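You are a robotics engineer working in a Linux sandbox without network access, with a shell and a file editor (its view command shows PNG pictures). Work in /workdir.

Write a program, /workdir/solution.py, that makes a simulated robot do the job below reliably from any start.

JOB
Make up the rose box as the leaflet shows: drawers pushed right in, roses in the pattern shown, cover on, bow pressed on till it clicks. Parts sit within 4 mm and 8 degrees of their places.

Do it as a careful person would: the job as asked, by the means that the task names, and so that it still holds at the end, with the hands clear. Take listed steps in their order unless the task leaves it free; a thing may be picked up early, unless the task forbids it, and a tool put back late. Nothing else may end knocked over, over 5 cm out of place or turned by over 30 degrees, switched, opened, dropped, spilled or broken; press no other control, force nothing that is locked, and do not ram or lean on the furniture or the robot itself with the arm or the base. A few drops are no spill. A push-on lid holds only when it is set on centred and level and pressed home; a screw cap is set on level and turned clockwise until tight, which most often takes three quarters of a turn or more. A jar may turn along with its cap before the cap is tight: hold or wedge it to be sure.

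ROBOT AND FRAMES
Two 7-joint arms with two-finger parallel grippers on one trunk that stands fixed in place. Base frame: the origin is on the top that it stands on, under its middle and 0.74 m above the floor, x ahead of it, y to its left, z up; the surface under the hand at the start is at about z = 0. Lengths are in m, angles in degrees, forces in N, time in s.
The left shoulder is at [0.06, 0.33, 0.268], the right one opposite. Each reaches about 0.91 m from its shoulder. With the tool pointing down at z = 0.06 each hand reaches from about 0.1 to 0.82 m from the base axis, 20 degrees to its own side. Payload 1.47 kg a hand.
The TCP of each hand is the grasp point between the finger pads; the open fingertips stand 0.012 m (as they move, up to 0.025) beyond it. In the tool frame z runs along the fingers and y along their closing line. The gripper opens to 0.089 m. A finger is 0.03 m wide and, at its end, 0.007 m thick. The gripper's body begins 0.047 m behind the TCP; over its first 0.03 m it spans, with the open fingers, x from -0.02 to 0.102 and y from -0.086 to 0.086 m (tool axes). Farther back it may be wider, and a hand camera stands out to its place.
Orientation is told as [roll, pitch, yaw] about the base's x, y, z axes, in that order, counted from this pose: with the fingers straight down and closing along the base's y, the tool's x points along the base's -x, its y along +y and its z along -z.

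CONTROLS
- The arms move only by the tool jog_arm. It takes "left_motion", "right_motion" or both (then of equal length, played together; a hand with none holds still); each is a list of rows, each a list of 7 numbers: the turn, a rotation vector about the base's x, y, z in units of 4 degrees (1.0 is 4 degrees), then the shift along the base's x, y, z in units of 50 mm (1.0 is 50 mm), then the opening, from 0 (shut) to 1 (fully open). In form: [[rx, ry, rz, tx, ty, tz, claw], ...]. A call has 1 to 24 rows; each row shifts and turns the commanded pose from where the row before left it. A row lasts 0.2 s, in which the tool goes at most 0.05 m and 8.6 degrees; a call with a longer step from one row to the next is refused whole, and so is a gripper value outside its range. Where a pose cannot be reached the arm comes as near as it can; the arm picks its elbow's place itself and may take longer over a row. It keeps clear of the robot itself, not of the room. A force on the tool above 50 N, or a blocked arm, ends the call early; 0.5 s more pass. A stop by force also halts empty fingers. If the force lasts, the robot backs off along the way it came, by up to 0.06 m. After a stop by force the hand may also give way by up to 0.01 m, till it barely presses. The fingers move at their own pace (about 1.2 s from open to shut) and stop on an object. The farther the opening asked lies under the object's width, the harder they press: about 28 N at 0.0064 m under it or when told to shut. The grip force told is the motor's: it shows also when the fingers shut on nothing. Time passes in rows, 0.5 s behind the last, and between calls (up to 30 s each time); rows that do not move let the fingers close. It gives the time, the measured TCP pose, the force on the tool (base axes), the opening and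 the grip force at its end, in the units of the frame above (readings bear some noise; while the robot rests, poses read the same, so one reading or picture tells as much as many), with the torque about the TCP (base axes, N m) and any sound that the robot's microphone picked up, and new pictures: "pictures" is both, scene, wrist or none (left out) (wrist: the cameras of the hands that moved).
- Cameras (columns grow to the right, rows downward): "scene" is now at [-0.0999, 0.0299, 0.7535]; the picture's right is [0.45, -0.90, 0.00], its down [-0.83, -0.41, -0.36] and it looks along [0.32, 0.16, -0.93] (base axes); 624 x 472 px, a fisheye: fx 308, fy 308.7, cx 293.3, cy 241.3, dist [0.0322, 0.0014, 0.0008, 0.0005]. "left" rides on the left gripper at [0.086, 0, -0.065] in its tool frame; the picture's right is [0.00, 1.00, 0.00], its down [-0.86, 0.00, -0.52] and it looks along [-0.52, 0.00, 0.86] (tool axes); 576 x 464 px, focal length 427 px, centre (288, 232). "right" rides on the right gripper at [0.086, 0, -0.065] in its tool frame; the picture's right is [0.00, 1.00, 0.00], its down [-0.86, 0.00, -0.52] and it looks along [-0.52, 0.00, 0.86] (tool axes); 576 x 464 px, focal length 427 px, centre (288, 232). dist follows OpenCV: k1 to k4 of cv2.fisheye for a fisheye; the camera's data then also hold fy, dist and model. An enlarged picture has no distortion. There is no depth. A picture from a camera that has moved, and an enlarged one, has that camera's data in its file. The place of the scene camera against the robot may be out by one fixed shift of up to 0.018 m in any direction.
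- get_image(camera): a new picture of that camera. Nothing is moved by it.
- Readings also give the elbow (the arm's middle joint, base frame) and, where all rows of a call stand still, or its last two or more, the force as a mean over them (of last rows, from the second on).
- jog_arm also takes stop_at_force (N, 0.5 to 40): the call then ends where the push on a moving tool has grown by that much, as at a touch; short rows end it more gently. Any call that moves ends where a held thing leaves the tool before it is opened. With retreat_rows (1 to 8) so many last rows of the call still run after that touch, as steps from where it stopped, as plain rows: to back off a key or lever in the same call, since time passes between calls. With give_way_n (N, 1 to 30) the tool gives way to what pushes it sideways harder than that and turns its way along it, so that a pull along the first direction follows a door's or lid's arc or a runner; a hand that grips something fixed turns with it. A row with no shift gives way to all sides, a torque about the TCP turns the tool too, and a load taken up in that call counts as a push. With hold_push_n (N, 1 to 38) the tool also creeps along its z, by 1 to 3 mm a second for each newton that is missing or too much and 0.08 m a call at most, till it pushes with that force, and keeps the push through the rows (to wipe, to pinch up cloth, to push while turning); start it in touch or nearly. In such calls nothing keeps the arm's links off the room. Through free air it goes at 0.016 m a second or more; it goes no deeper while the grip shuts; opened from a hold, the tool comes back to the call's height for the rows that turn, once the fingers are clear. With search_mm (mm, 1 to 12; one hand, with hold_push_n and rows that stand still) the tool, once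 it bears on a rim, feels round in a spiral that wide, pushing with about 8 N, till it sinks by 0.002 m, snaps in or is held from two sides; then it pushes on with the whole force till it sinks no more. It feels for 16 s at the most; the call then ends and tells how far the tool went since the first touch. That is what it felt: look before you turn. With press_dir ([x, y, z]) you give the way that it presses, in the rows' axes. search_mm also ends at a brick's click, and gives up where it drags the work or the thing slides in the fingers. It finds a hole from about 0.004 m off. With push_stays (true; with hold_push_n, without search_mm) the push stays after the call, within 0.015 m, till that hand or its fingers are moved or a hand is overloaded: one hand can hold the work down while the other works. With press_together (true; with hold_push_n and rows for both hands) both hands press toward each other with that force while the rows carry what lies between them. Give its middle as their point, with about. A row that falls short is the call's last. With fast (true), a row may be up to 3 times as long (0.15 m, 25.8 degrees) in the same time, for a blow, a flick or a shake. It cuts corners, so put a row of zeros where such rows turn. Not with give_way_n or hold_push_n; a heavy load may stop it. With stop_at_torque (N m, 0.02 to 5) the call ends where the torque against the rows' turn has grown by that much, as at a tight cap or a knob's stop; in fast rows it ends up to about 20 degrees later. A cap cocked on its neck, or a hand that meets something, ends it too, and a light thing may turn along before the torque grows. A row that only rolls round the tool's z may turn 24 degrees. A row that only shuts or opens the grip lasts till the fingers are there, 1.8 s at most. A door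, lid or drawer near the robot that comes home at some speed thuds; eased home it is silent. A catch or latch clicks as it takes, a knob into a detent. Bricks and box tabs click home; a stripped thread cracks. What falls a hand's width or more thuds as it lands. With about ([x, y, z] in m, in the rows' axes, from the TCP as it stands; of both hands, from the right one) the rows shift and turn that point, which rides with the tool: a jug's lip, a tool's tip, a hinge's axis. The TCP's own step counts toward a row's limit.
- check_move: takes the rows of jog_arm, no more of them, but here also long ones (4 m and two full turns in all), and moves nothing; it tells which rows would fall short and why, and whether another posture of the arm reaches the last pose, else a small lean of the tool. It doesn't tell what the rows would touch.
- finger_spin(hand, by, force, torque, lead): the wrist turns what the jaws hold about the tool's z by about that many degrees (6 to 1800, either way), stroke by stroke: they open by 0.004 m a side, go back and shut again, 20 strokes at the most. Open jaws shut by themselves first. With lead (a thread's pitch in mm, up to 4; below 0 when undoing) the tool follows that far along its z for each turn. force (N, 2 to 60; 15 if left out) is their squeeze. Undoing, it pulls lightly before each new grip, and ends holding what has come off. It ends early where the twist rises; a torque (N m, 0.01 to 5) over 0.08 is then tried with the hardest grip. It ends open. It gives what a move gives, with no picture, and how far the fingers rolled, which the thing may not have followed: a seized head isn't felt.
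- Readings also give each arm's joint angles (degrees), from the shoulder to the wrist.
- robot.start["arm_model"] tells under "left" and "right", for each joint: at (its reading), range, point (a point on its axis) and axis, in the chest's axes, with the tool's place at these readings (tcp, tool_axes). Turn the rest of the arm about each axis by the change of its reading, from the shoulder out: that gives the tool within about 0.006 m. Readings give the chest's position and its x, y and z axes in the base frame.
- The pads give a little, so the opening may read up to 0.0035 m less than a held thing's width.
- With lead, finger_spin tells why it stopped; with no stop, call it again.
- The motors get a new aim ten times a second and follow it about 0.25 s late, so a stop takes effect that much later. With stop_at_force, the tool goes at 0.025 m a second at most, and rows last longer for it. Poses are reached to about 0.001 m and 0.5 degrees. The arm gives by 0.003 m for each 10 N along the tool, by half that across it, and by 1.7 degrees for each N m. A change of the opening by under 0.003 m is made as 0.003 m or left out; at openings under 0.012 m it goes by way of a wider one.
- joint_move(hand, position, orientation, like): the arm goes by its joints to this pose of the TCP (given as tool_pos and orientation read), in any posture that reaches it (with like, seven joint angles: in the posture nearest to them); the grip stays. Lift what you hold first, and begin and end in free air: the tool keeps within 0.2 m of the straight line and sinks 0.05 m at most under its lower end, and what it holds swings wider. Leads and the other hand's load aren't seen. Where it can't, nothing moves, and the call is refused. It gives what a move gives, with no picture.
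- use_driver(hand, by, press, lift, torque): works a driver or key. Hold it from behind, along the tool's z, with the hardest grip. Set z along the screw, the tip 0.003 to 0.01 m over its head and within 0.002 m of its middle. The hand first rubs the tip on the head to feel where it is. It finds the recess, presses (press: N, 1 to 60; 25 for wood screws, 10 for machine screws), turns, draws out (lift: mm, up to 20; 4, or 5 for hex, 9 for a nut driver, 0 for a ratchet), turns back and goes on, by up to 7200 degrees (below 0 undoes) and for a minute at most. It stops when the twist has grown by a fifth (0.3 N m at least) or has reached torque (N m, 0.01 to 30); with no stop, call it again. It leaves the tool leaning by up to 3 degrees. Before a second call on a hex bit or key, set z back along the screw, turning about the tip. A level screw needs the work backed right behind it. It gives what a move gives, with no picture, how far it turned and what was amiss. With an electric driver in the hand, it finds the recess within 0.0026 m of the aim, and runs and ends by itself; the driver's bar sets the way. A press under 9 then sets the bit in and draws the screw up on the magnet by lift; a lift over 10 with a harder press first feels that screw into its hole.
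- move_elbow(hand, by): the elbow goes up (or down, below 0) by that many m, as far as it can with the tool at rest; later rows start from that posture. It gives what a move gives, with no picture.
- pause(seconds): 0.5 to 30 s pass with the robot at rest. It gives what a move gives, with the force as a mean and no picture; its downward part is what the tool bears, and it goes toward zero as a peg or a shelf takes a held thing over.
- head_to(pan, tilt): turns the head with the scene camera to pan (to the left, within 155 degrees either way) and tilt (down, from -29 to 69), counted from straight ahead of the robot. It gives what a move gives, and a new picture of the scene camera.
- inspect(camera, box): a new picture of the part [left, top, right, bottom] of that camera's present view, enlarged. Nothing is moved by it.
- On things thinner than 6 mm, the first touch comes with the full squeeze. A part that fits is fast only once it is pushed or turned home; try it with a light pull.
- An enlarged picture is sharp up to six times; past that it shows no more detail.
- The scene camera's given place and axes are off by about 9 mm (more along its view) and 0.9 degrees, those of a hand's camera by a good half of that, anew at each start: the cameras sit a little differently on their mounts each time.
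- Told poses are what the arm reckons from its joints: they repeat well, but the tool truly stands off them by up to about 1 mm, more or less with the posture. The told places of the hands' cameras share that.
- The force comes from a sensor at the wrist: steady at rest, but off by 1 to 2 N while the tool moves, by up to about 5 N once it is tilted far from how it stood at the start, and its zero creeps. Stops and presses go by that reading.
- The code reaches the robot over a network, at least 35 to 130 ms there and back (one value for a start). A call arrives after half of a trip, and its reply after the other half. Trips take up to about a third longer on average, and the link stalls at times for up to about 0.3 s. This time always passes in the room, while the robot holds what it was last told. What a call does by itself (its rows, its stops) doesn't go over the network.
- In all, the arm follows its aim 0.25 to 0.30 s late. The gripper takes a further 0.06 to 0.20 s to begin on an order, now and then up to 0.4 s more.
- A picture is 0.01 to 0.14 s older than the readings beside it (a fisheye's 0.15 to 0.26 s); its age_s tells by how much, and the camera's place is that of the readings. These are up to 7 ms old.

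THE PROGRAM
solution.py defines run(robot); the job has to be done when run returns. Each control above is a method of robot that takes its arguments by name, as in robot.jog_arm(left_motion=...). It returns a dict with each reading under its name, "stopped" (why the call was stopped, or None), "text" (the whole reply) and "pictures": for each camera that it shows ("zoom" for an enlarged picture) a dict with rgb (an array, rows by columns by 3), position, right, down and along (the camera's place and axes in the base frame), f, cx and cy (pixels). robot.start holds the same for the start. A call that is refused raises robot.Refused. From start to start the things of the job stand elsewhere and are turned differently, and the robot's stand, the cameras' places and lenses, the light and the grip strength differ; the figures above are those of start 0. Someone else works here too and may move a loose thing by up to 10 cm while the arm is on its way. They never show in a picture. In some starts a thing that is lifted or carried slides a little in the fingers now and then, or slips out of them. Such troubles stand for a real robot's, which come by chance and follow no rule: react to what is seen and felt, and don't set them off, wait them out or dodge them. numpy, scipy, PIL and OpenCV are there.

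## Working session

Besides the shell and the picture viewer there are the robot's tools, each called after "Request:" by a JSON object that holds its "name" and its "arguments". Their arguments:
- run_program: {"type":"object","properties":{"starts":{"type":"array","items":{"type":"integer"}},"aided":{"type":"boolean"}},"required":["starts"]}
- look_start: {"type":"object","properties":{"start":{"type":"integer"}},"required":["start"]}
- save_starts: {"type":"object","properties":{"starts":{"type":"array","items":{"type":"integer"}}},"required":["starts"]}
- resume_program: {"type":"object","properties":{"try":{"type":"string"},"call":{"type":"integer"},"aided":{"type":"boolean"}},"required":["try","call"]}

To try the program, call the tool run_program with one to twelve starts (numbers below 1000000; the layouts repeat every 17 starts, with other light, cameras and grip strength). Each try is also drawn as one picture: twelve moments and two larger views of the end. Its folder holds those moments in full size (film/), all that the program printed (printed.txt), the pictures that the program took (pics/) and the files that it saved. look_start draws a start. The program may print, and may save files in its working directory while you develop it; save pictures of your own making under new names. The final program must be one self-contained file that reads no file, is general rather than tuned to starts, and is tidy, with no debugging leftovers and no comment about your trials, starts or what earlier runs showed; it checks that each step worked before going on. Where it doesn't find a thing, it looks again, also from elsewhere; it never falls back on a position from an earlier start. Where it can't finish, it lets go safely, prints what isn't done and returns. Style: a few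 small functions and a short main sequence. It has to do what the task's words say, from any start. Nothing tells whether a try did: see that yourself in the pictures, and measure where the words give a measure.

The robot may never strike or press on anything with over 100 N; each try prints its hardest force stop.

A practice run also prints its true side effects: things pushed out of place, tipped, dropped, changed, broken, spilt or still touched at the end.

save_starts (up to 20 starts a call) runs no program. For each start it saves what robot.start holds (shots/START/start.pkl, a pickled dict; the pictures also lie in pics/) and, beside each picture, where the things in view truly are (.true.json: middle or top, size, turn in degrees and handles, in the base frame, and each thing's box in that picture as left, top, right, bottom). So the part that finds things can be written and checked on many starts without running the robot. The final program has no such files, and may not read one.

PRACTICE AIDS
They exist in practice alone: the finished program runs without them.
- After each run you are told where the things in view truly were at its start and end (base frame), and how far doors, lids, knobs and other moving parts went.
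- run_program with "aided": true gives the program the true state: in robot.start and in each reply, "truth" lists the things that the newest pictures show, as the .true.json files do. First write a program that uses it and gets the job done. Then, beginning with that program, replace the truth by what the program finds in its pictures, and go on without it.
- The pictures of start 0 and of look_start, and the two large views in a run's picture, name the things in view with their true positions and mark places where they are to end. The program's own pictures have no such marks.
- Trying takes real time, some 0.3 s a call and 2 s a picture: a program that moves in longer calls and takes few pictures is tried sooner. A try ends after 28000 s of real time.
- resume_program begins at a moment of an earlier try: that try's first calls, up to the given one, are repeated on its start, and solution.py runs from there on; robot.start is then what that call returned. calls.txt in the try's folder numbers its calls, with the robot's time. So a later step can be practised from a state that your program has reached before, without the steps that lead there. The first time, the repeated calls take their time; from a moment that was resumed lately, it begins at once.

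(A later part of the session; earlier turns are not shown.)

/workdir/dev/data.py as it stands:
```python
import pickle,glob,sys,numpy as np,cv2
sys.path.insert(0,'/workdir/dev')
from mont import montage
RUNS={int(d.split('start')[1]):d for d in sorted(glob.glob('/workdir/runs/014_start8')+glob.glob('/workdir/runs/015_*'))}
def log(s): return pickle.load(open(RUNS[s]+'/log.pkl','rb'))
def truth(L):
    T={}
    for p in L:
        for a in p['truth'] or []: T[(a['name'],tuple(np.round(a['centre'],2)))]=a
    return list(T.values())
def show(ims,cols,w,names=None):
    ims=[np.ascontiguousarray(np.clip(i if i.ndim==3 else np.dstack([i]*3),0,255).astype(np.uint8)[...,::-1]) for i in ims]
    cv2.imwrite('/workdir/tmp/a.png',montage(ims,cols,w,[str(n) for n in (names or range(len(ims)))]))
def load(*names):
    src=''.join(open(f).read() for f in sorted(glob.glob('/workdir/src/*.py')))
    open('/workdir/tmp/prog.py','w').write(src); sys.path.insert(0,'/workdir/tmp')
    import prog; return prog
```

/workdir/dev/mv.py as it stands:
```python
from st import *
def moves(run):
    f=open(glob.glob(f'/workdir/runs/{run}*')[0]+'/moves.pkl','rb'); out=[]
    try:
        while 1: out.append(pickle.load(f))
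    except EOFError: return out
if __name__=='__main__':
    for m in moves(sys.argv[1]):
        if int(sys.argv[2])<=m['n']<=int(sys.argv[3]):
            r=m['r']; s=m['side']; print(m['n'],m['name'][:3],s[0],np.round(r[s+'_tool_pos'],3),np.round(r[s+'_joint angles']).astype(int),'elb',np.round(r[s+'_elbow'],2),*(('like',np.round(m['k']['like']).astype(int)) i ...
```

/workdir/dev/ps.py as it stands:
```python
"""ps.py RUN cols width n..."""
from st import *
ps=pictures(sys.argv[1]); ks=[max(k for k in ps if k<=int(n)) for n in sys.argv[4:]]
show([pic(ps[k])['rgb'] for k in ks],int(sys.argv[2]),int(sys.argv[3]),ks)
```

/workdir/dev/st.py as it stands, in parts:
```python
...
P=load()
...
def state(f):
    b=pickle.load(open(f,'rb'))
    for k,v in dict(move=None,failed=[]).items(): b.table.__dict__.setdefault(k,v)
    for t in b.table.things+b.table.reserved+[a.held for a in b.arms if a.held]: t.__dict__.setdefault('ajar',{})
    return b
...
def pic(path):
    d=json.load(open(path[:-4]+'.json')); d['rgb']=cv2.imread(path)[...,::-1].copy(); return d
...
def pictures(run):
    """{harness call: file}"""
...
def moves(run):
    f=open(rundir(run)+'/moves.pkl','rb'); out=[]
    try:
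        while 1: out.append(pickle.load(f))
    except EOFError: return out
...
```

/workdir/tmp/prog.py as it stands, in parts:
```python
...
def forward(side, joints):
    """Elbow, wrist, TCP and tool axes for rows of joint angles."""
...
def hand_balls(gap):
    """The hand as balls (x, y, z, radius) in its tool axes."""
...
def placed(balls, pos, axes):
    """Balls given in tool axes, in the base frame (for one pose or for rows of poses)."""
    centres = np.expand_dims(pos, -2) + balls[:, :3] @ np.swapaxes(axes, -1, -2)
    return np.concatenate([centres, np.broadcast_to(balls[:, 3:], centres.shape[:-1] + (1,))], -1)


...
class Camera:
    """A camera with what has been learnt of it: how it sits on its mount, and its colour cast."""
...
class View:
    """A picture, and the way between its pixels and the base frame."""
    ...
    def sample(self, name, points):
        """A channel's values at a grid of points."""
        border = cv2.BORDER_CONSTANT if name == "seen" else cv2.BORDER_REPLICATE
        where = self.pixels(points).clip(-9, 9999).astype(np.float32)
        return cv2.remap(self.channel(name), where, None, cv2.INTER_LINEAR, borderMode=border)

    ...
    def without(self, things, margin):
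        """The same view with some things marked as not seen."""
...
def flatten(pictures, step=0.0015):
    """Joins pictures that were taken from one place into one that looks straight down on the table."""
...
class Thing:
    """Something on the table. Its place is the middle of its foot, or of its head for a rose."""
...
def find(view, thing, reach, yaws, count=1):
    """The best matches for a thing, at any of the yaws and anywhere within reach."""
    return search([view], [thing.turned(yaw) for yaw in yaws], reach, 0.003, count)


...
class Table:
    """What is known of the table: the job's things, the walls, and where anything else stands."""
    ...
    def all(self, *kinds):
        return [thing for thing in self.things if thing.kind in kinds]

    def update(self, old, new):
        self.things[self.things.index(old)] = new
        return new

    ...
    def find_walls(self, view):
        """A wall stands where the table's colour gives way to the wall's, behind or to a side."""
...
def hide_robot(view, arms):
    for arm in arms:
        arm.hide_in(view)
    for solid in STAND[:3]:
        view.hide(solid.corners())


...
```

View /workdir/tmp/a.png

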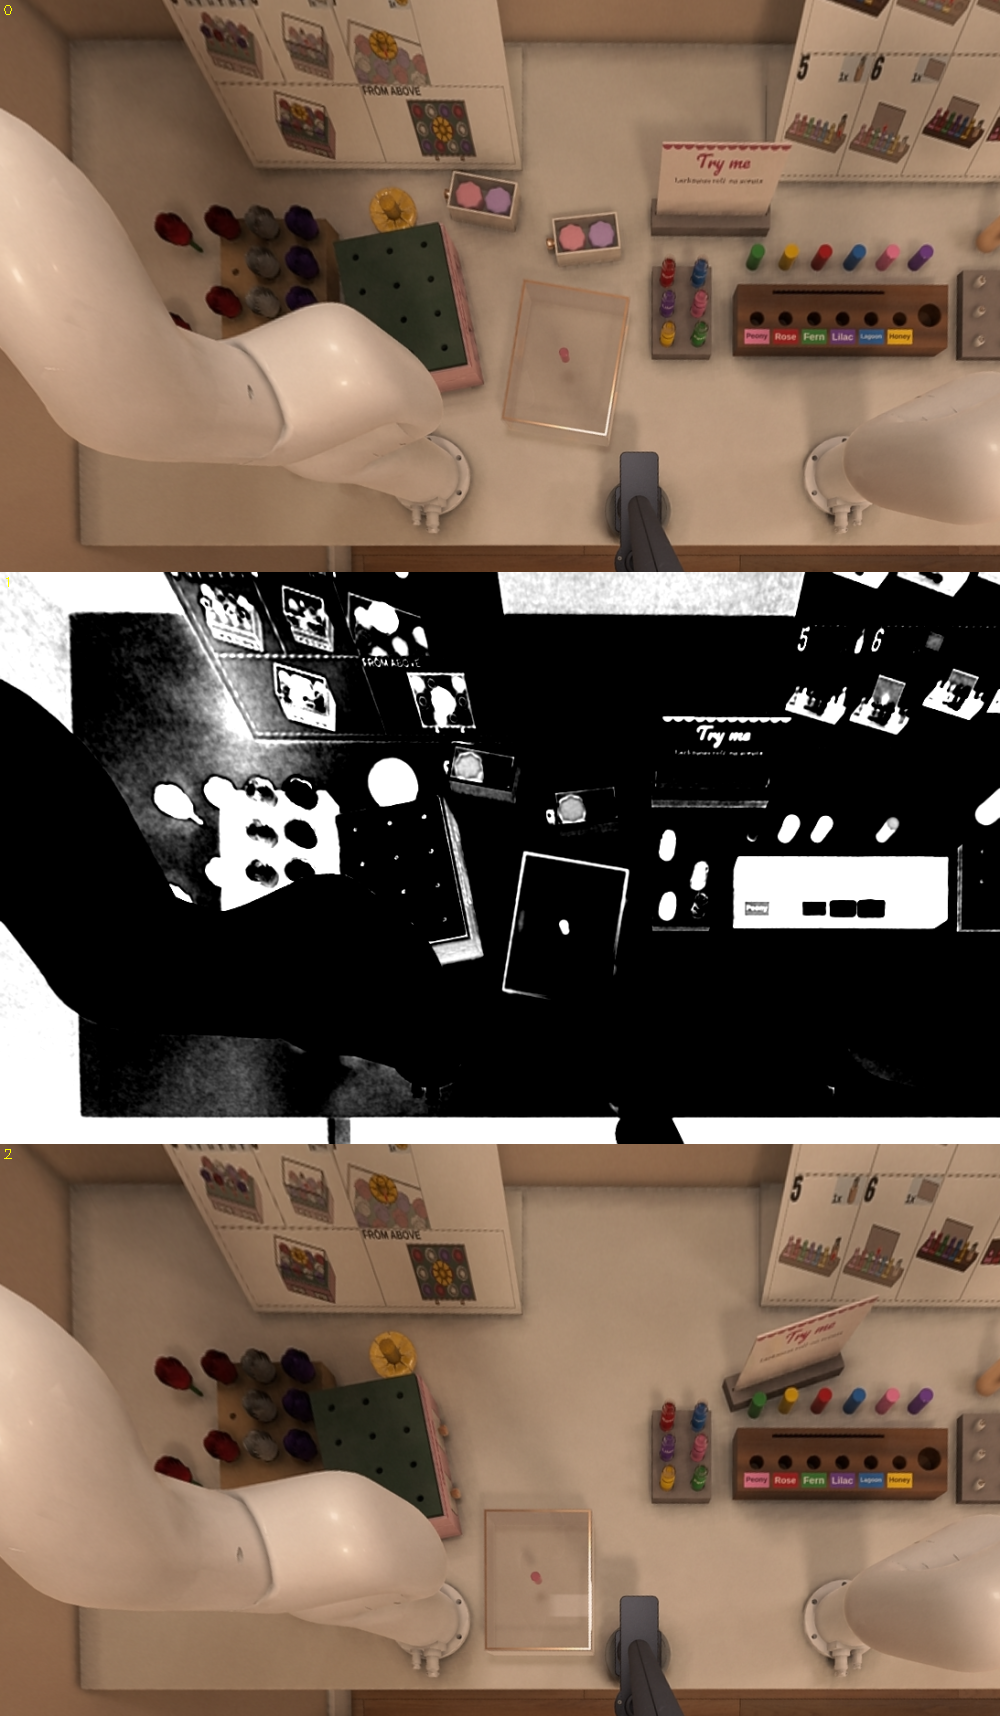

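```bash
cd /workdir && python3 dev/mv.py 030_start7 105 119 | cut -c1-200; python3 dev/ps.py 030_start7 2 480 107 109 111 118
```

```text
106 joi l [0.288 0.331 0.225] [ -1 -48  23 156 -12  76 107] elb [-0.12  0.31  0.5 ] like [  0 -47  22 156 -12  77 108] 
108 joi l [0.423 0.105 0.144] [-22  -3  54 133   2  48 127] elb [0.09 0.3  0.56] like [-23  -3  55 133   3  48 126] 
110 jog l [0.424 0.112 0.072] [-20  10  50 138 -13  36 137] elb [0.16 0.32 0.55] [0.4 0.1 0.1] 0.0887 
112 jog l [0.424 0.111 0.072] [-20  11  50 137 -13  36 137] elb [0.16 0.32 0.55] [-0.2  0.   0.2] 0.0708 
113 jog l [0.423 0.111 0.034] [-14  18  43 138 -22  31 144] elb [0.19 0.33 0.54] [-0.3 -0.1  0.3] 0.0708 
114 jog l [0.423 0.111 0.034] [-14  18  43 138 -22  31 144] elb [0.19 0.33 0.54] [-0.5  0.2  1.3] 0.0548 
115 jog l [0.423 0.111 0.084] [-19   8  50 137  -9  38 134] elb [0.14 0.32 0.55] [ 0.  -0.1 -0.6] 0.0548 
116 jog l [0.422 0.112 0.124] [-21   0  52 136   1  45 127] elb [0.1  0.3  0.56] [ 0.2 -0.1 -0.8] 0.0548 
117 joi l [0.244 0.337 0.291] [-18 -63   9 150   8  92 -90] elb [-0.16  0.25  0.45] like [-18 -63   9 150   8  92 -90] 
119 jog l [0.28  0.187 0.116] [ -8 -43  45 164  36  55 -71] elb [-0.11  0.27  0.51] [-0.1 -0.3 -0.5] 0.0548 
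```

View /workdir/tmp/a.png

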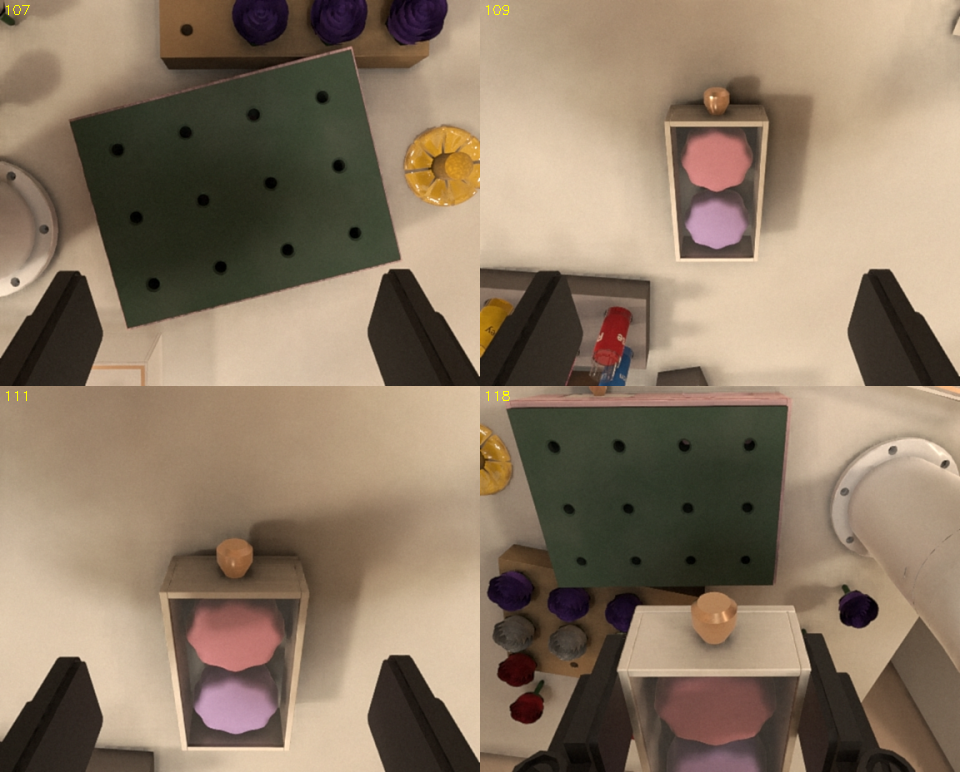

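```bash
cd /workdir && python3 dev/mv.py 030_start7 119 143 | cut -c1-200; ls runs/030_start7/film; sed -n '125,135p' runs/030_start7/calls.txt | tr '\n' ';'; cat > tmp/t2.py <<'E'
import sys; sys.path.insert(0,'/workdir/dev')
from st import *
fs=sorted(glob.glob('/workdir/runs/030_start7/film/*'))
show([cv2.imread(f)[...,::-1] for f in fs[5:9]],2,620,[f.split('/')[-1] for f in fs[5:9]])
E
python3 tmp/t2.py
```

```text
119 jog l [0.28  0.187 0.116] [ -8 -43  45 164  36  55 -71] elb [-0.11  0.27  0.51] [-0.1 -0.3 -0.5] 0.0548 
120 jog l [0.28  0.187 0.039] [-14 -24  58 168  40  31 -71] elb [-0.02  0.27  0.55] [ 0.1 -0.2 -0.5] 0.0548 STOP
121 jog l [0.28  0.187 0.039] [-14 -24  57 168  40  31 -71] elb [-0.02  0.27  0.55] [-0.1 -0.2 -0.2] 0.0548 STOP
122 jog l [0.28  0.187 0.043] [-13 -25  56 168  40  33 -71] elb [-0.02  0.27  0.55] [-0.1 -0.2 -0.4] 0.0548 
123 jog l [0.264 0.251 0.042] [  0 -30  32 178  30  32 -74] elb [-0.05  0.3   0.54] [-0.5 -2.6 -1.4] 0.0548 
124 jog l [0.264 0.252 0.043] [  0 -30  32 178  30  32 -74] elb [-0.05  0.3   0.54] [ 0.1 -0.2  0.1] 0.0667 
125 jog l [0.264 0.252 0.153] [ -1 -55  23 169  20  65 -73] elb [-0.15  0.31  0.48] [-0.1 -0.3  0.2] 0.0667 
126 jog l [0.264 0.252 0.153] [ -1 -55  23 169  20  65 -73] elb [-0.15  0.31  0.48] [-0.1 -0.2  0. ] 0.0887 
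127 joi l [0.318 0.348 0.226] [-15 -20  19 136  -7  89 154] elb [0.01 0.3  0.56] like [-14 -20  18 136  -7  89 154] 
129 joi l [0.456 0.224 0.41 ] [ -12  -12   23   99    5   93 -139] elb [0.05 0.31 0.56] like [ -16  -13   26   99    5   93 -140] 
130 joi r [0.306 0.029 0.421] [ 39  -9  31  99 -27  91 -77] elb [ 0.04 -0.31  0.56] like [ 40  -9  29  99 -27  91 -78] 
131 joi r [0.273 0.196 0.155] [ 33  28  42  99 -21  60 -20] elb [ 0.19 -0.21  0.51] like [ 33  28  41  99 -21  60 -20] 
132 jog r [0.273 0.196 0.154] [ 33  28  42  99 -22  60 -20] elb [ 0.19 -0.21  0.51] [-0.2 -0.5  0.2] 0.0 
133 jog r [0.273 0.195 0.109] [ 34  32  40 102 -24  55 -18] elb [ 0.2  -0.2   0.49] [-0.1 -0.4  0.3] 0.0 
134 jog r [0.273 0.195 0.033] [ 38  39  34 104 -30  46 -14] elb [ 0.22 -0.17  0.47] [-0.2 -0.8  0.3] 0.0 
135 jog r [0.259 0.263 0.033] [ 47  49  33  86 -30  54 -13] elb [ 0.21 -0.13  0.43] [-0.4 -1.9  0.2] 0.0 
136 jog r [0.262 0.249 0.034] [ 45  47  33  90 -30  52 -14] elb [ 0.21 -0.14  0.44] [-0.1 -0.4  0.3] 0.0 
137 jog r [0.262 0.248 0.153] [ 43  37  37  86 -24  66 -17] elb [ 0.19 -0.16  0.48] [-0.1 -0.3  0.2] 0.0 
138 jog r [0.262 0.249 0.153] [ 43  37  37  86 -24  66 -17] elb [ 0.19 -0.16  0.48] [-0.3 -0.3  0.3] 0.0887 
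139 joi r [0.269 0.345 0.226] [ 54  31  25  89 -32  38  34] elb [ 0.15 -0.16  0.5 ] like [ 53  31  26  89 -32  38  34] 
141 joi r [0.178 0.051 0.366] [ 70 -15   3 110   1  85  33] elb [ 0.05 -0.35  0.57] like [ 73 -15   0 110   0  85  34] 
142 joi r [ 0.415 -0.536  0.41 ] [ 27 -18 -46  99 -13  94 -78] elb [ 0.03 -0.39  0.56] like [ 28 -18 -47  98 -13  94 -78] 
143 joi l [0.456 0.224 0.41 ] [ -12  -12   23   99    5   93 -139] elb [0.05 0.31 0.56] like [ -16  -13   26   99    5   93 -140] 
00_0s.png
01_24s.png
02_51s.png
03_90s.png
04_128s.png
05_159s.png
06_204s.png
07_256s.png
08_320s.png
09_432s.png
10_516s.png
11_594s.png
125 242.4 s jog_arm;126 243.6 s jog_arm;127 248.9 s joint_move;128 248.9 s get_image;129 255.7 s joint_move;130 257.9 s joint_move;131 260.6 s joint_move;132 262.6 s jog_arm;133 263.6 s jog_arm;134 267.4 s jog_arm;135 271.6 s jog_arm;
```

View /workdir/tmp/a.png

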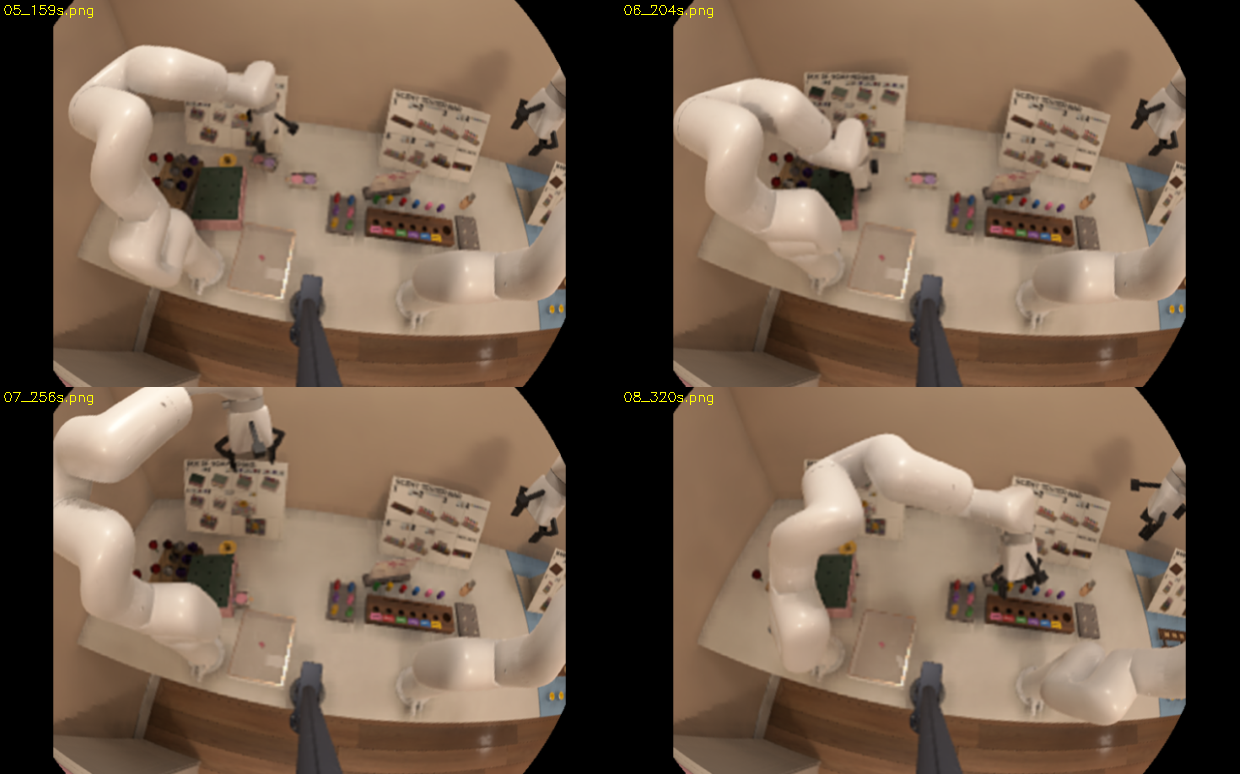

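```bash
cd /workdir && python3 dev/mv.py 030_start7 8 68 | grep joi | cut -c1-105; sed -i 's/fs\[5:9\]/fs[1:5]/g' tmp/t2.py; python3 tmp/t2.py; awk '$2>20 && $2<130 && /joint/ {printf "%s@%s ", $1,$2}' runs/030_start7/calls.txt
```

```text
8 joi l [0.456 0.225 0.41 ] [ -17  -13   27   99    6   93 -140] elb [0.05 0.3  0.56] like [ -16  -13   2
9 joi r [ 0.414 -0.535  0.41 ] [  39  -22  -53   98  -18   96 -119] elb [ 0.02 -0.42  0.55] like [  41  -
10 joi r [0.207 0.04  0.365] [  67  -15    1  110    0   85 -119] elb [ 0.05 -0.35  0.56] like [  69  -15
11 joi r [0.316 0.32  0.225] [ 62  27   9  93 -15  33  19] elb [ 0.14 -0.17  0.51] like [ 61  27  10  93 
13 joi r [0.31  0.15  0.229] [ 51  22  28  92 -36  82 -51] elb [ 0.14 -0.2   0.52] like [ 50  23  29  92 
14 joi r [0.27  0.226 0.199] [  11   36   70  104  -43   55 -154] elb [ 0.23 -0.25  0.49] like [  11   37
16 joi r [ 0.431 -0.253  0.21 ] [  -7    3   36  120  -27   86 -170] elb [ 0.12 -0.31  0.56] like [  -8  
17 joi r [ 0.417 -0.534  0.408] [ -24  -11   -5   99   -1   92 -134] elb [ 0.05 -0.33  0.57] like [ -23  
18 joi l [0.326 0.326 0.225] [-24 -20  31 134  -3  89 154] elb [0.02 0.28 0.56] like [-23 -19  30 134  -3
20 joi l [0.316 0.24  0.208] [  0 -39  21 152   7  69 -65] elb [-0.09  0.31  0.53] like [ -1 -39  22 151 
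22 joi l [0.336 0.33  0.224] [ -8 -40   7 152   5  68 -23] elb [-0.09  0.3   0.53] like [ -9 -40   8 152 
24 joi l [0.186 0.379 0.301] [-18 -77  -5 153   0 100 -49] elb [-0.2   0.25  0.38] like [-19 -77  -5 153 
26 joi l [0.456 0.224 0.41 ] [ -13  -12   24   99    5   93 -140] elb [0.05 0.31 0.57] like [ -16  -13   
27 joi r [ 0.277 -0.423  0.251] [ -22  -26  -12  137    8   94 -152] elb [-0.02 -0.31  0.56] like [ -26  
29 joi r [0.238 0.072 0.232] [ 34 -15  20 136  41  53 -90] elb [ 0.03 -0.33  0.56] like [ 34 -15  20 136 
31 joi r [ 0.416 -0.534  0.409] [ -22  -11   -6   99   -1   92 -134] elb [ 0.05 -0.33  0.57] like [ -23  
32 joi l [0.518 0.251 0.181] [   7   21   -6   97   17   88 -154] elb [0.22 0.32 0.52] like [   9   21   
34 joi l [0.457 0.088 0.181] [  18   16    3  106   22   79 -137] elb [0.18 0.29 0.54] like [  23   16   
36 joi l [0.5   0.357 0.182] [ 21  11 -14 112 -21  76 135] elb [0.16 0.3  0.55] like [ 17  11 -10 113 -22
38 joi l [ 0.297 -0.204  0.171] [  49   26    9   95   28   64 -107] elb [0.17 0.19 0.51] like [  51   26
40 joi l [ 0.41  -0.182  0.171] [ 44  26   4  97  33  53 -92] elb [0.18 0.2  0.51] like [ 45  26   3  97 
42 joi l [0.572 0.233 0.197] [ 14  10  -5 110   4  58 -58] elb [0.16 0.31 0.55] like [ 13  10  -4 110   4
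44 joi l [ 0.285 -0.078  0.17 ] [ 56  -2  -4 134  40  44 -97] elb [0.09 0.3  0.56] like [ 77  -2 -24 134 
46 joi l [0.456 0.224 0.41 ] [ -13  -12   24   99    5   92 -140] elb [0.05 0.31 0.57] like [ -16  -13   
47 joi r [ 0.667 -0.423  0.21 ] [-16  23  -1  95  34  58 -94] elb [ 0.22 -0.38  0.52] like [-18  24   1  
49 joi r [ 0.432 -0.023  0.343] [  8  -3  18 105  28  78 -72] elb [ 0.09 -0.31  0.56] like [ 20  -3   7 1
50 joi r [ 0.117 -0.145  0.3  ] [ 69 -61   6 149   0  90  72] elb [-0.03 -0.54  0.46] like [ 72 -61   5 1
52 joi r [ 0.553 -0.124  0.313] [ 38  -4 -11 114 -13  52  32] elb [ 0.09 -0.32  0.56] like [ 38  -4 -12 1
54 joi r [ 0.328 -0.034  0.197] [ 55 -21   3 149 -37  41  83] elb [ 0.03 -0.37  0.56] like [ 57 -21   0 1
56 joi r [ 0.416 -0.535  0.41 ] [   3  -13  -28   99   -6   92 -129] elb [ 0.04 -0.35  0.56] like [   1  
57 joi l [0.249 0.044 0.242] [ 17 -31  34 138  18  69 -30] elb [-0.06  0.34  0.54] like [ 15 -32  35 138 
66 joi l [0.112 0.145 0.193] [ 18 -62  42 155  31  94 -25] elb [-0.18  0.37  0.44] like [ 19 -61  42 155 
11@21.6 13@24.0 14@26.8 16@28.6 17@31.0 18@38.3 20@43.5 22@45.4 24@47.5 26@51.4 27@53.8 29@57.2 31@60.7 32@62.3 34@64.4 36@71.6 38@78.1 40@80.6 42@83.3 44@86.5 46@89.7 47@91.2 49@94.5 50@99.0 52@101.8 54@107.3 56@122.0 57@125.0 
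```

View /workdir/tmp/a.png

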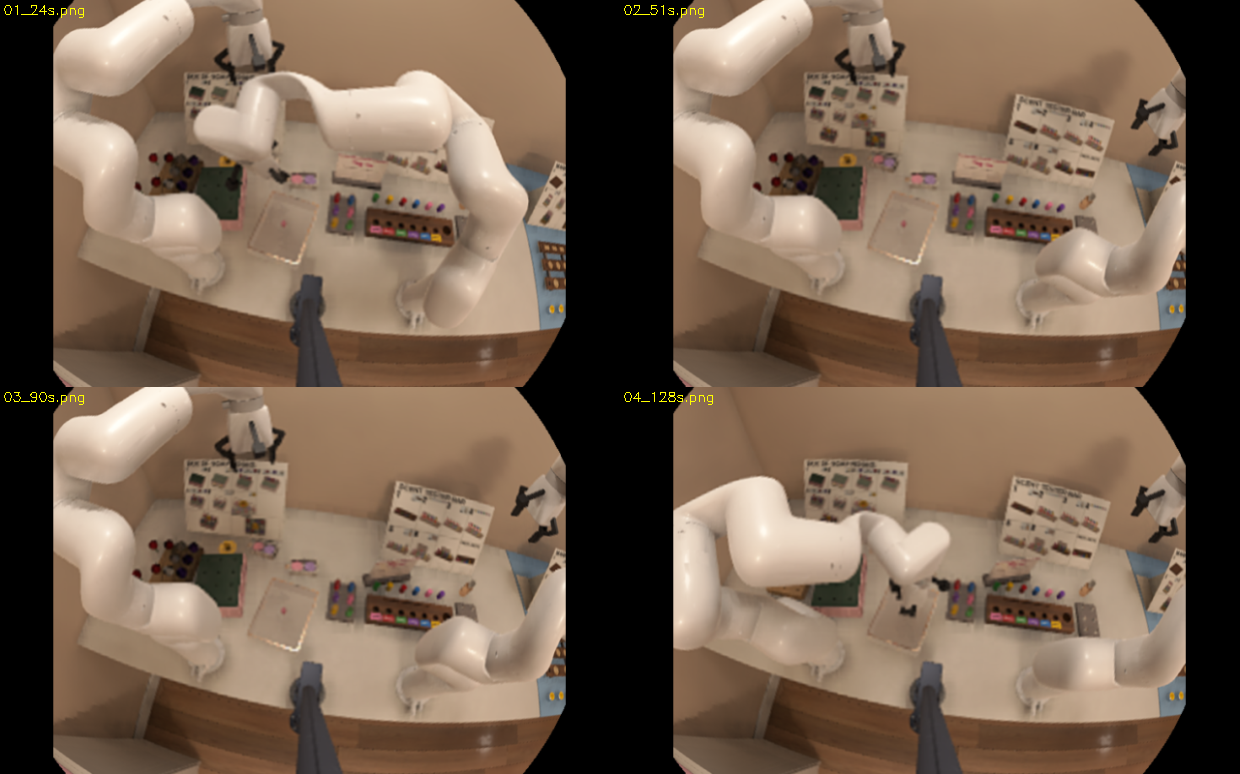

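```bash
cd /workdir && cat > tmp/t3.py <<'E'
import sys; sys.path.insert(0,'/workdir/dev')
from st import *
seen={}
for f in glob.glob('/workdir/shots/*/pics/*.true.json')+glob.glob('/workdir/shots/*/*.true.json'):
    d=json.load(open(f)); d=d if isinstance(d,list) else d.get('things',d)
    for t in d:
        seen.setdefault(t['name'],t.get('size'))
print(seen)
ms={m['n']:m for m in moves('030_start7')}
for a,b in((36,38),(38,40),(40,42),(42,44)):
    q=np.linspace(ms[a]['r']['left_joint angles'],ms[b]['r']['left_joint angles'],11)
    h=P.placed(P.hand_balls(0.0888),*P.forward('left',q)[2:])
    low=h[np.arange(11),(h[...,2]-h[...,3]).argmin(1)]
    print(a,b,[tuple(float(x) for x in l[:3].round(2)) for l in low[::2]])
E
python3 tmp/t3.py; cat dev/j3.py | head -30
```

```text
{'rose box': [0.212, 0.162, 0.074], 'soap drawer': [0.056, 0.113, 0.029], 'soap rose': [0.04, 0.04, 0.062], 'clear cover': [0.212, 0.162, 0.074], 'dotted bow': [0.072, 0.072, 0.03], 'rose tester bottle': [0.02, 0.02, 0.066], 'lilac tester bottle': [0.02, 0.02, 0.066], 'rose carrier': [0.16, 0.218, 0.034]}
36 38 [(0.54, 0.38, 0.17), (0.54, 0.21, 0.14), (0.51, 0.07, 0.14), (0.49, 0.02, 0.14), (0.42, -0.11, 0.13), (0.28, -0.16, 0.16)]
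38 40 [(0.28, -0.16, 0.16), (0.3, -0.16, 0.16), (0.31, -0.16, 0.16), (0.33, -0.16, 0.16), (0.35, -0.16, 0.16), (0.37, -0.15, 0.16)]
40 42 [(0.37, -0.15, 0.16), (0.51, -0.12, 0.16), (0.56, -0.03, 0.17), (0.59, 0.07, 0.17), (0.61, 0.16, 0.18), (0.52, 0.22, 0.19)]
42 44 [(0.52, 0.22, 0.19), (0.58, 0.16, 0.18), (0.53, 0.08, 0.17), (0.47, 0.0, 0.16), (0.4, -0.05, 0.16), (0.25, -0.05, 0.16)]
from st import *
import os
ramp=P.ramp
old=P.CHANNELS['yellow']; new=lambda a,b,light: ramp(-b-a,0.17,0.33)*ramp(a,-0.1,0)*ramp(-b,0.28,0.42)
def scenes():
    for d in sorted(glob.glob('/workdir/runs/0[12]*')):
        fs=sorted(glob.glob(d+'/pics/*zoom.png'))[:3]
        if len(fs)==3 and int(os.path.basename(d)[:3]) in (15,21,22,23,24,25,26,27,28):
            yield d,[{k:(np.array(v) if isinstance(v,list) else v) for k,v in pic(f).items()} for f in fs]
if __name__=='__main__':
  for d,ps in scenes():
    fl=P.flatten(ps); out=[]
    for ch in (old,new):
        P.CHANNELS['yellow']=ch; v=P.View(P.Camera(),fl)
        g=P.guesses_in(v,'bow',None); out.append(' '.join(f'({x.pos[0]:.2f},{x.pos[1]:.2f}){x.score:.2f}' for x in g[:1])+' '+' '.join(f'{x.score:.2f}' for x in g[1:]))
    print(os.path.basename(d),' | '.join(out))
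```

```bash
cd /workdir && cat > dev/k1.py <<'E'
"""caches all scene views (first survey of each run) with the bench as surveyed"""
from st import *
import os
def arr(p): return {k:(np.array(v) if isinstance(v,list) else v) for k,v in p.items()}
def scenes():
    for d in sorted(glob.glob('/workdir/runs/0*')):
        run=os.path.basename(d)
        if not glob.glob(d+'/state_*surveyed.pkl') or not os.path.exists(d+'/moves.pkl'): continue
        try: ps=pictures(run)
        except Exception as e: continue
        ks=[k for k in ps if 'zoom' in ps[k]][:3]
        if len(ks)<3: continue
        try: b=state(min(glob.glob(d+'/state_*surveyed.pkl'),key=lambda f:int(f.split('state_')[1].split('_')[0])))
        except Exception as e: continue
        for m in moves(run):
            if m['n']<=ks[0]: b.arms[0].readings.update(m['r'])
        for a in b.arms: a.held=None
        cam=P.Camera(); cam.mount=b.camera.mount
        v=P.View(cam,P.flatten([arr(pic(ps[k])) for k in ks])); P.hide_robot(v,b.arms)
        yield run,b,v
if __name__=='__main__':
    out=[]
    for run,b,v in scenes():
        t=P.Table(); t.things=b.table.all('box','leaflet'); t.find_walls(v)
        out.append((int(run.split('start')[1])%17,run,[round(float(abs(w.centre).max()-2),2) for w in t.walls]))
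    for L in range(17): print(L,*[f'{r[:3]}:{w}' for l,r,w in out if l==L])
E
cd dev && python3 k1.py
```

```text
0 027:[0.71, 0.48] 028:[0.71, 0.48] 029:[0.71, 0.48]
1 027:[0.71, 0.48] 028:[0.71, 0.48]
2 026:[0.72, 0.48]
3 026:[0.71, 0.48] 027:[0.71, 0.48]
4 029:[0.71, 0.66] 030:[0.71, 0.66]
5 028:[0.71, 0.86]
6 029:[0.71, 0.48] 030:[0.71, 0.48]
7 030:[0.71, 0.48]
8 030:[0.71, 0.86]
9 027:[0.71, 0.48] 028:[0.71, 0.48] 029:[0.71, 0.48]
10
11
12
13
14
15
16
```

```bash
cd /workdir && ls runs | tr '\n' ' '; for r in 015_start10 021_start10; do head -5 runs/$r/calls.txt 2>/dev/null| tr '\n' ';'; done
```

```text
002_start0 003_start0 004_start16 004_start6 004_start8 004_start9 005_start2 006_start2 007_start2 008_start2 009_start3 010_start3 011_start3 012_start2 013_start6 014_start6 014_start8 015_start0 015_start1 015_start10 015_start12 015_start13 015_start15 015_start16 015_start4 015_start5 015_start6 015_start7 015_start9 016_start4 016_start5 017_start2 018_start2 019_start2 020_start2 021_start2 022_start2 023_start2 024_start2 025_start2 026_start2 026_start3 027_start0 027_start1 027_start3 027_start9 028_start0 028_start1 028_start5 028_start9 029_start0 029_start4 029_start6 029_start9 030_start4 030_start6 030_start7 030_start8 1 2.9 s joint_move;2 8.6 s joint_move;3 9.8 s head_to;4 10.0 s get_image;5 10.2 s inspect;
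```

```bash
cd /workdir/dev && cat > k2.py <<'E'
from k1 import *
import j3
from scipy import ndimage
def walls(grid,view,leaflet):
    view=view.without(leaflet,0.02)
    wall=view.sample("wall",grid); seen=view.sample("seen",grid)
    xs, ys = grid[:, 0, 0], grid[0, :, 1]; out=[]
    both=np.array([wall,seen]); beside=both[:,(xs > 0.3) & (xs < 0.7)].transpose(0,2,1)
    for (w,s), places, way in ((both, xs, (1, 0, 0)), (beside, ys, (0, 1, 0)), (beside[:,::-1], -ys[::-1], (0, -1, 0))):
        rises = ndimage.correlate1d(w, np.repeat([-1, 1], 6) / 6, axis=0)
        rise = np.sort(rises, axis=1)[:, -40:].mean(1) * (places > (0.62 if way[0] else 0.42))
        share=ndimage.uniform_filter1d(((w*s).sum(1)+1)/(s.sum(1)+1),5)
        beyond=np.minimum.accumulate(share[::-1])[::-1]
        beyond=np.r_[beyond[6:],np.ones(6)]
        i=rise.argmax(); j=(rise*(beyond>0.55)).argmax()
        out.append(f'{places[i]:.2f} r{rise[i]:.2f} b{beyond[i]:.2f}'+(f' -> {places[j]:.2f} r{rise[j]:.2f} b{beyond[j]:.2f}' if i!=j else ''))
    return out
if __name__=='__main__':
  g=P.Table().grid
  for run,b,v in scenes(): print(run,*walls(g,v,b.table.all('leaflet'))[:2],sep=' | ')
  for d,ps in j3.scenes():
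    if '015' in d:
        v=P.View(P.Camera(),P.flatten(ps)); l=P.find(v,P.Thing("leaflet", P.MIDDLE), 0.6, range(-20, 21, 4))
        print(d[-11:],*walls(g,v,l),sep=' | ')
E
python3 k2.py
```

```text
026_start2 | 0.76 r0.93 b0.88 | 0.50 r0.93 b0.73
026_start3 | 0.75 r0.95 b0.89 | 0.49 r0.95 b0.78
027_start0 | 0.75 r0.96 b0.84 | 0.50 r0.92 b0.68
027_start1 | 0.75 r0.92 b0.80 | 0.49 r0.80 b0.62
027_start3 | 0.75 r0.96 b0.89 | 0.50 r0.95 b0.79
027_start9 | 0.75 r0.87 b0.83 | 0.50 r0.73 b0.59
028_start0 | 0.75 r0.96 b0.85 | 0.50 r0.90 b0.67
028_start1 | 0.75 r0.92 b0.80 | 0.49 r0.78 b0.61
028_start5 | 0.74 r0.94 b0.64 | 0.90 r0.89 b0.94
028_start9 | 0.75 r0.90 b0.83 | 0.50 r0.72 b0.59
029_start0 | 0.75 r0.96 b0.87 | 0.50 r0.93 b0.68
029_start4 | 0.75 r0.96 b0.62 | 0.70 r0.90 b1.00
029_start6 | 0.75 r0.89 b0.84 | 0.49 r0.78 b0.59
029_start9 | 0.75 r0.89 b0.83 | 0.50 r0.72 b0.58
030_start4 | 0.75 r0.97 b0.61 | 0.70 r0.88 b0.99
030_start6 | 0.75 r0.90 b0.86 | 0.49 r0.80 b0.62
030_start7 | 0.74 r0.94 b0.65 | 0.47 r0.81 b0.06 -> 0.89 r0.57 b1.00
030_start8 | 0.74 r0.98 b0.40 -> 0.85 r0.25 b1.00 | 0.90 r0.88 b0.98
/015_start0 | 0.82 r0.95 b0.90 | 0.52 r0.89 b0.27 -> 1.03 r0.03 b1.00 | 0.44 r0.20 b0.05 -> 0.58 r0.06 b1.00
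/015_start1 | 0.78 r0.86 b0.81 | 0.50 r0.76 b0.25 -> 1.02 r0.02 b1.00 | 0.58 r0.30 b1.00
015_start10 | 0.73 r0.93 b0.89 | 0.52 r0.92 b0.46 -> 1.02 r0.02 b1.00 | 0.55 r0.30 b0.22 -> 0.58 r0.06 b1.00
015_start12 | 0.76 r0.77 b0.86 | 0.52 r0.89 b0.37 -> 1.03 r0.03 b1.00 | 0.58 r0.27 b1.00
015_start13 | 0.77 r0.93 b0.88 | 0.51 r0.93 b0.30 -> 1.02 r0.02 b1.00 | 0.57 r0.30 b0.27 -> 0.58 r0.30 b1.00
015_start15 | 0.74 r0.90 b0.70 | 0.85 r0.83 b0.87 | 0.47 r0.23 b0.10 -> 0.59 r0.08 b1.00
015_start16 | 0.73 r0.90 b0.86 | 0.46 r0.79 b0.22 -> 1.03 r0.01 b1.00 | 0.44 r0.19 b0.04 -> 0.59 r0.11 b1.00
/015_start4 | 0.79 r0.95 b0.78 | 0.72 r0.85 b0.44 -> 1.03 r0.01 b1.00 | 0.59 r0.19 b1.00
/015_start5 | 0.76 r0.90 b0.61 | 0.91 r0.87 b0.48 -> 1.02 r0.01 b1.00 | 0.42 r0.20 b0.08 -> 0.58 r0.19 b1.00
/015_start6 | 0.79 r0.86 b0.86 | 0.52 r0.82 b0.31 -> 1.03 r0.04 b1.00 | 0.59 r0.24 b1.00
/015_start7 | 0.80 r0.94 b0.67 | 0.48 r0.94 b0.05 -> 1.03 r0.00 b1.00 | 0.42 r0.20 b0.10 -> 0.59 r0.20 b1.00
/015_start9 | 0.76 r0.90 b0.82 | 0.48 r0.76 b0.20 -> 1.03 r0.01 b1.00 | 0.44 r0.16 b0.03 -> 0.59 r0.15 b1.00
```

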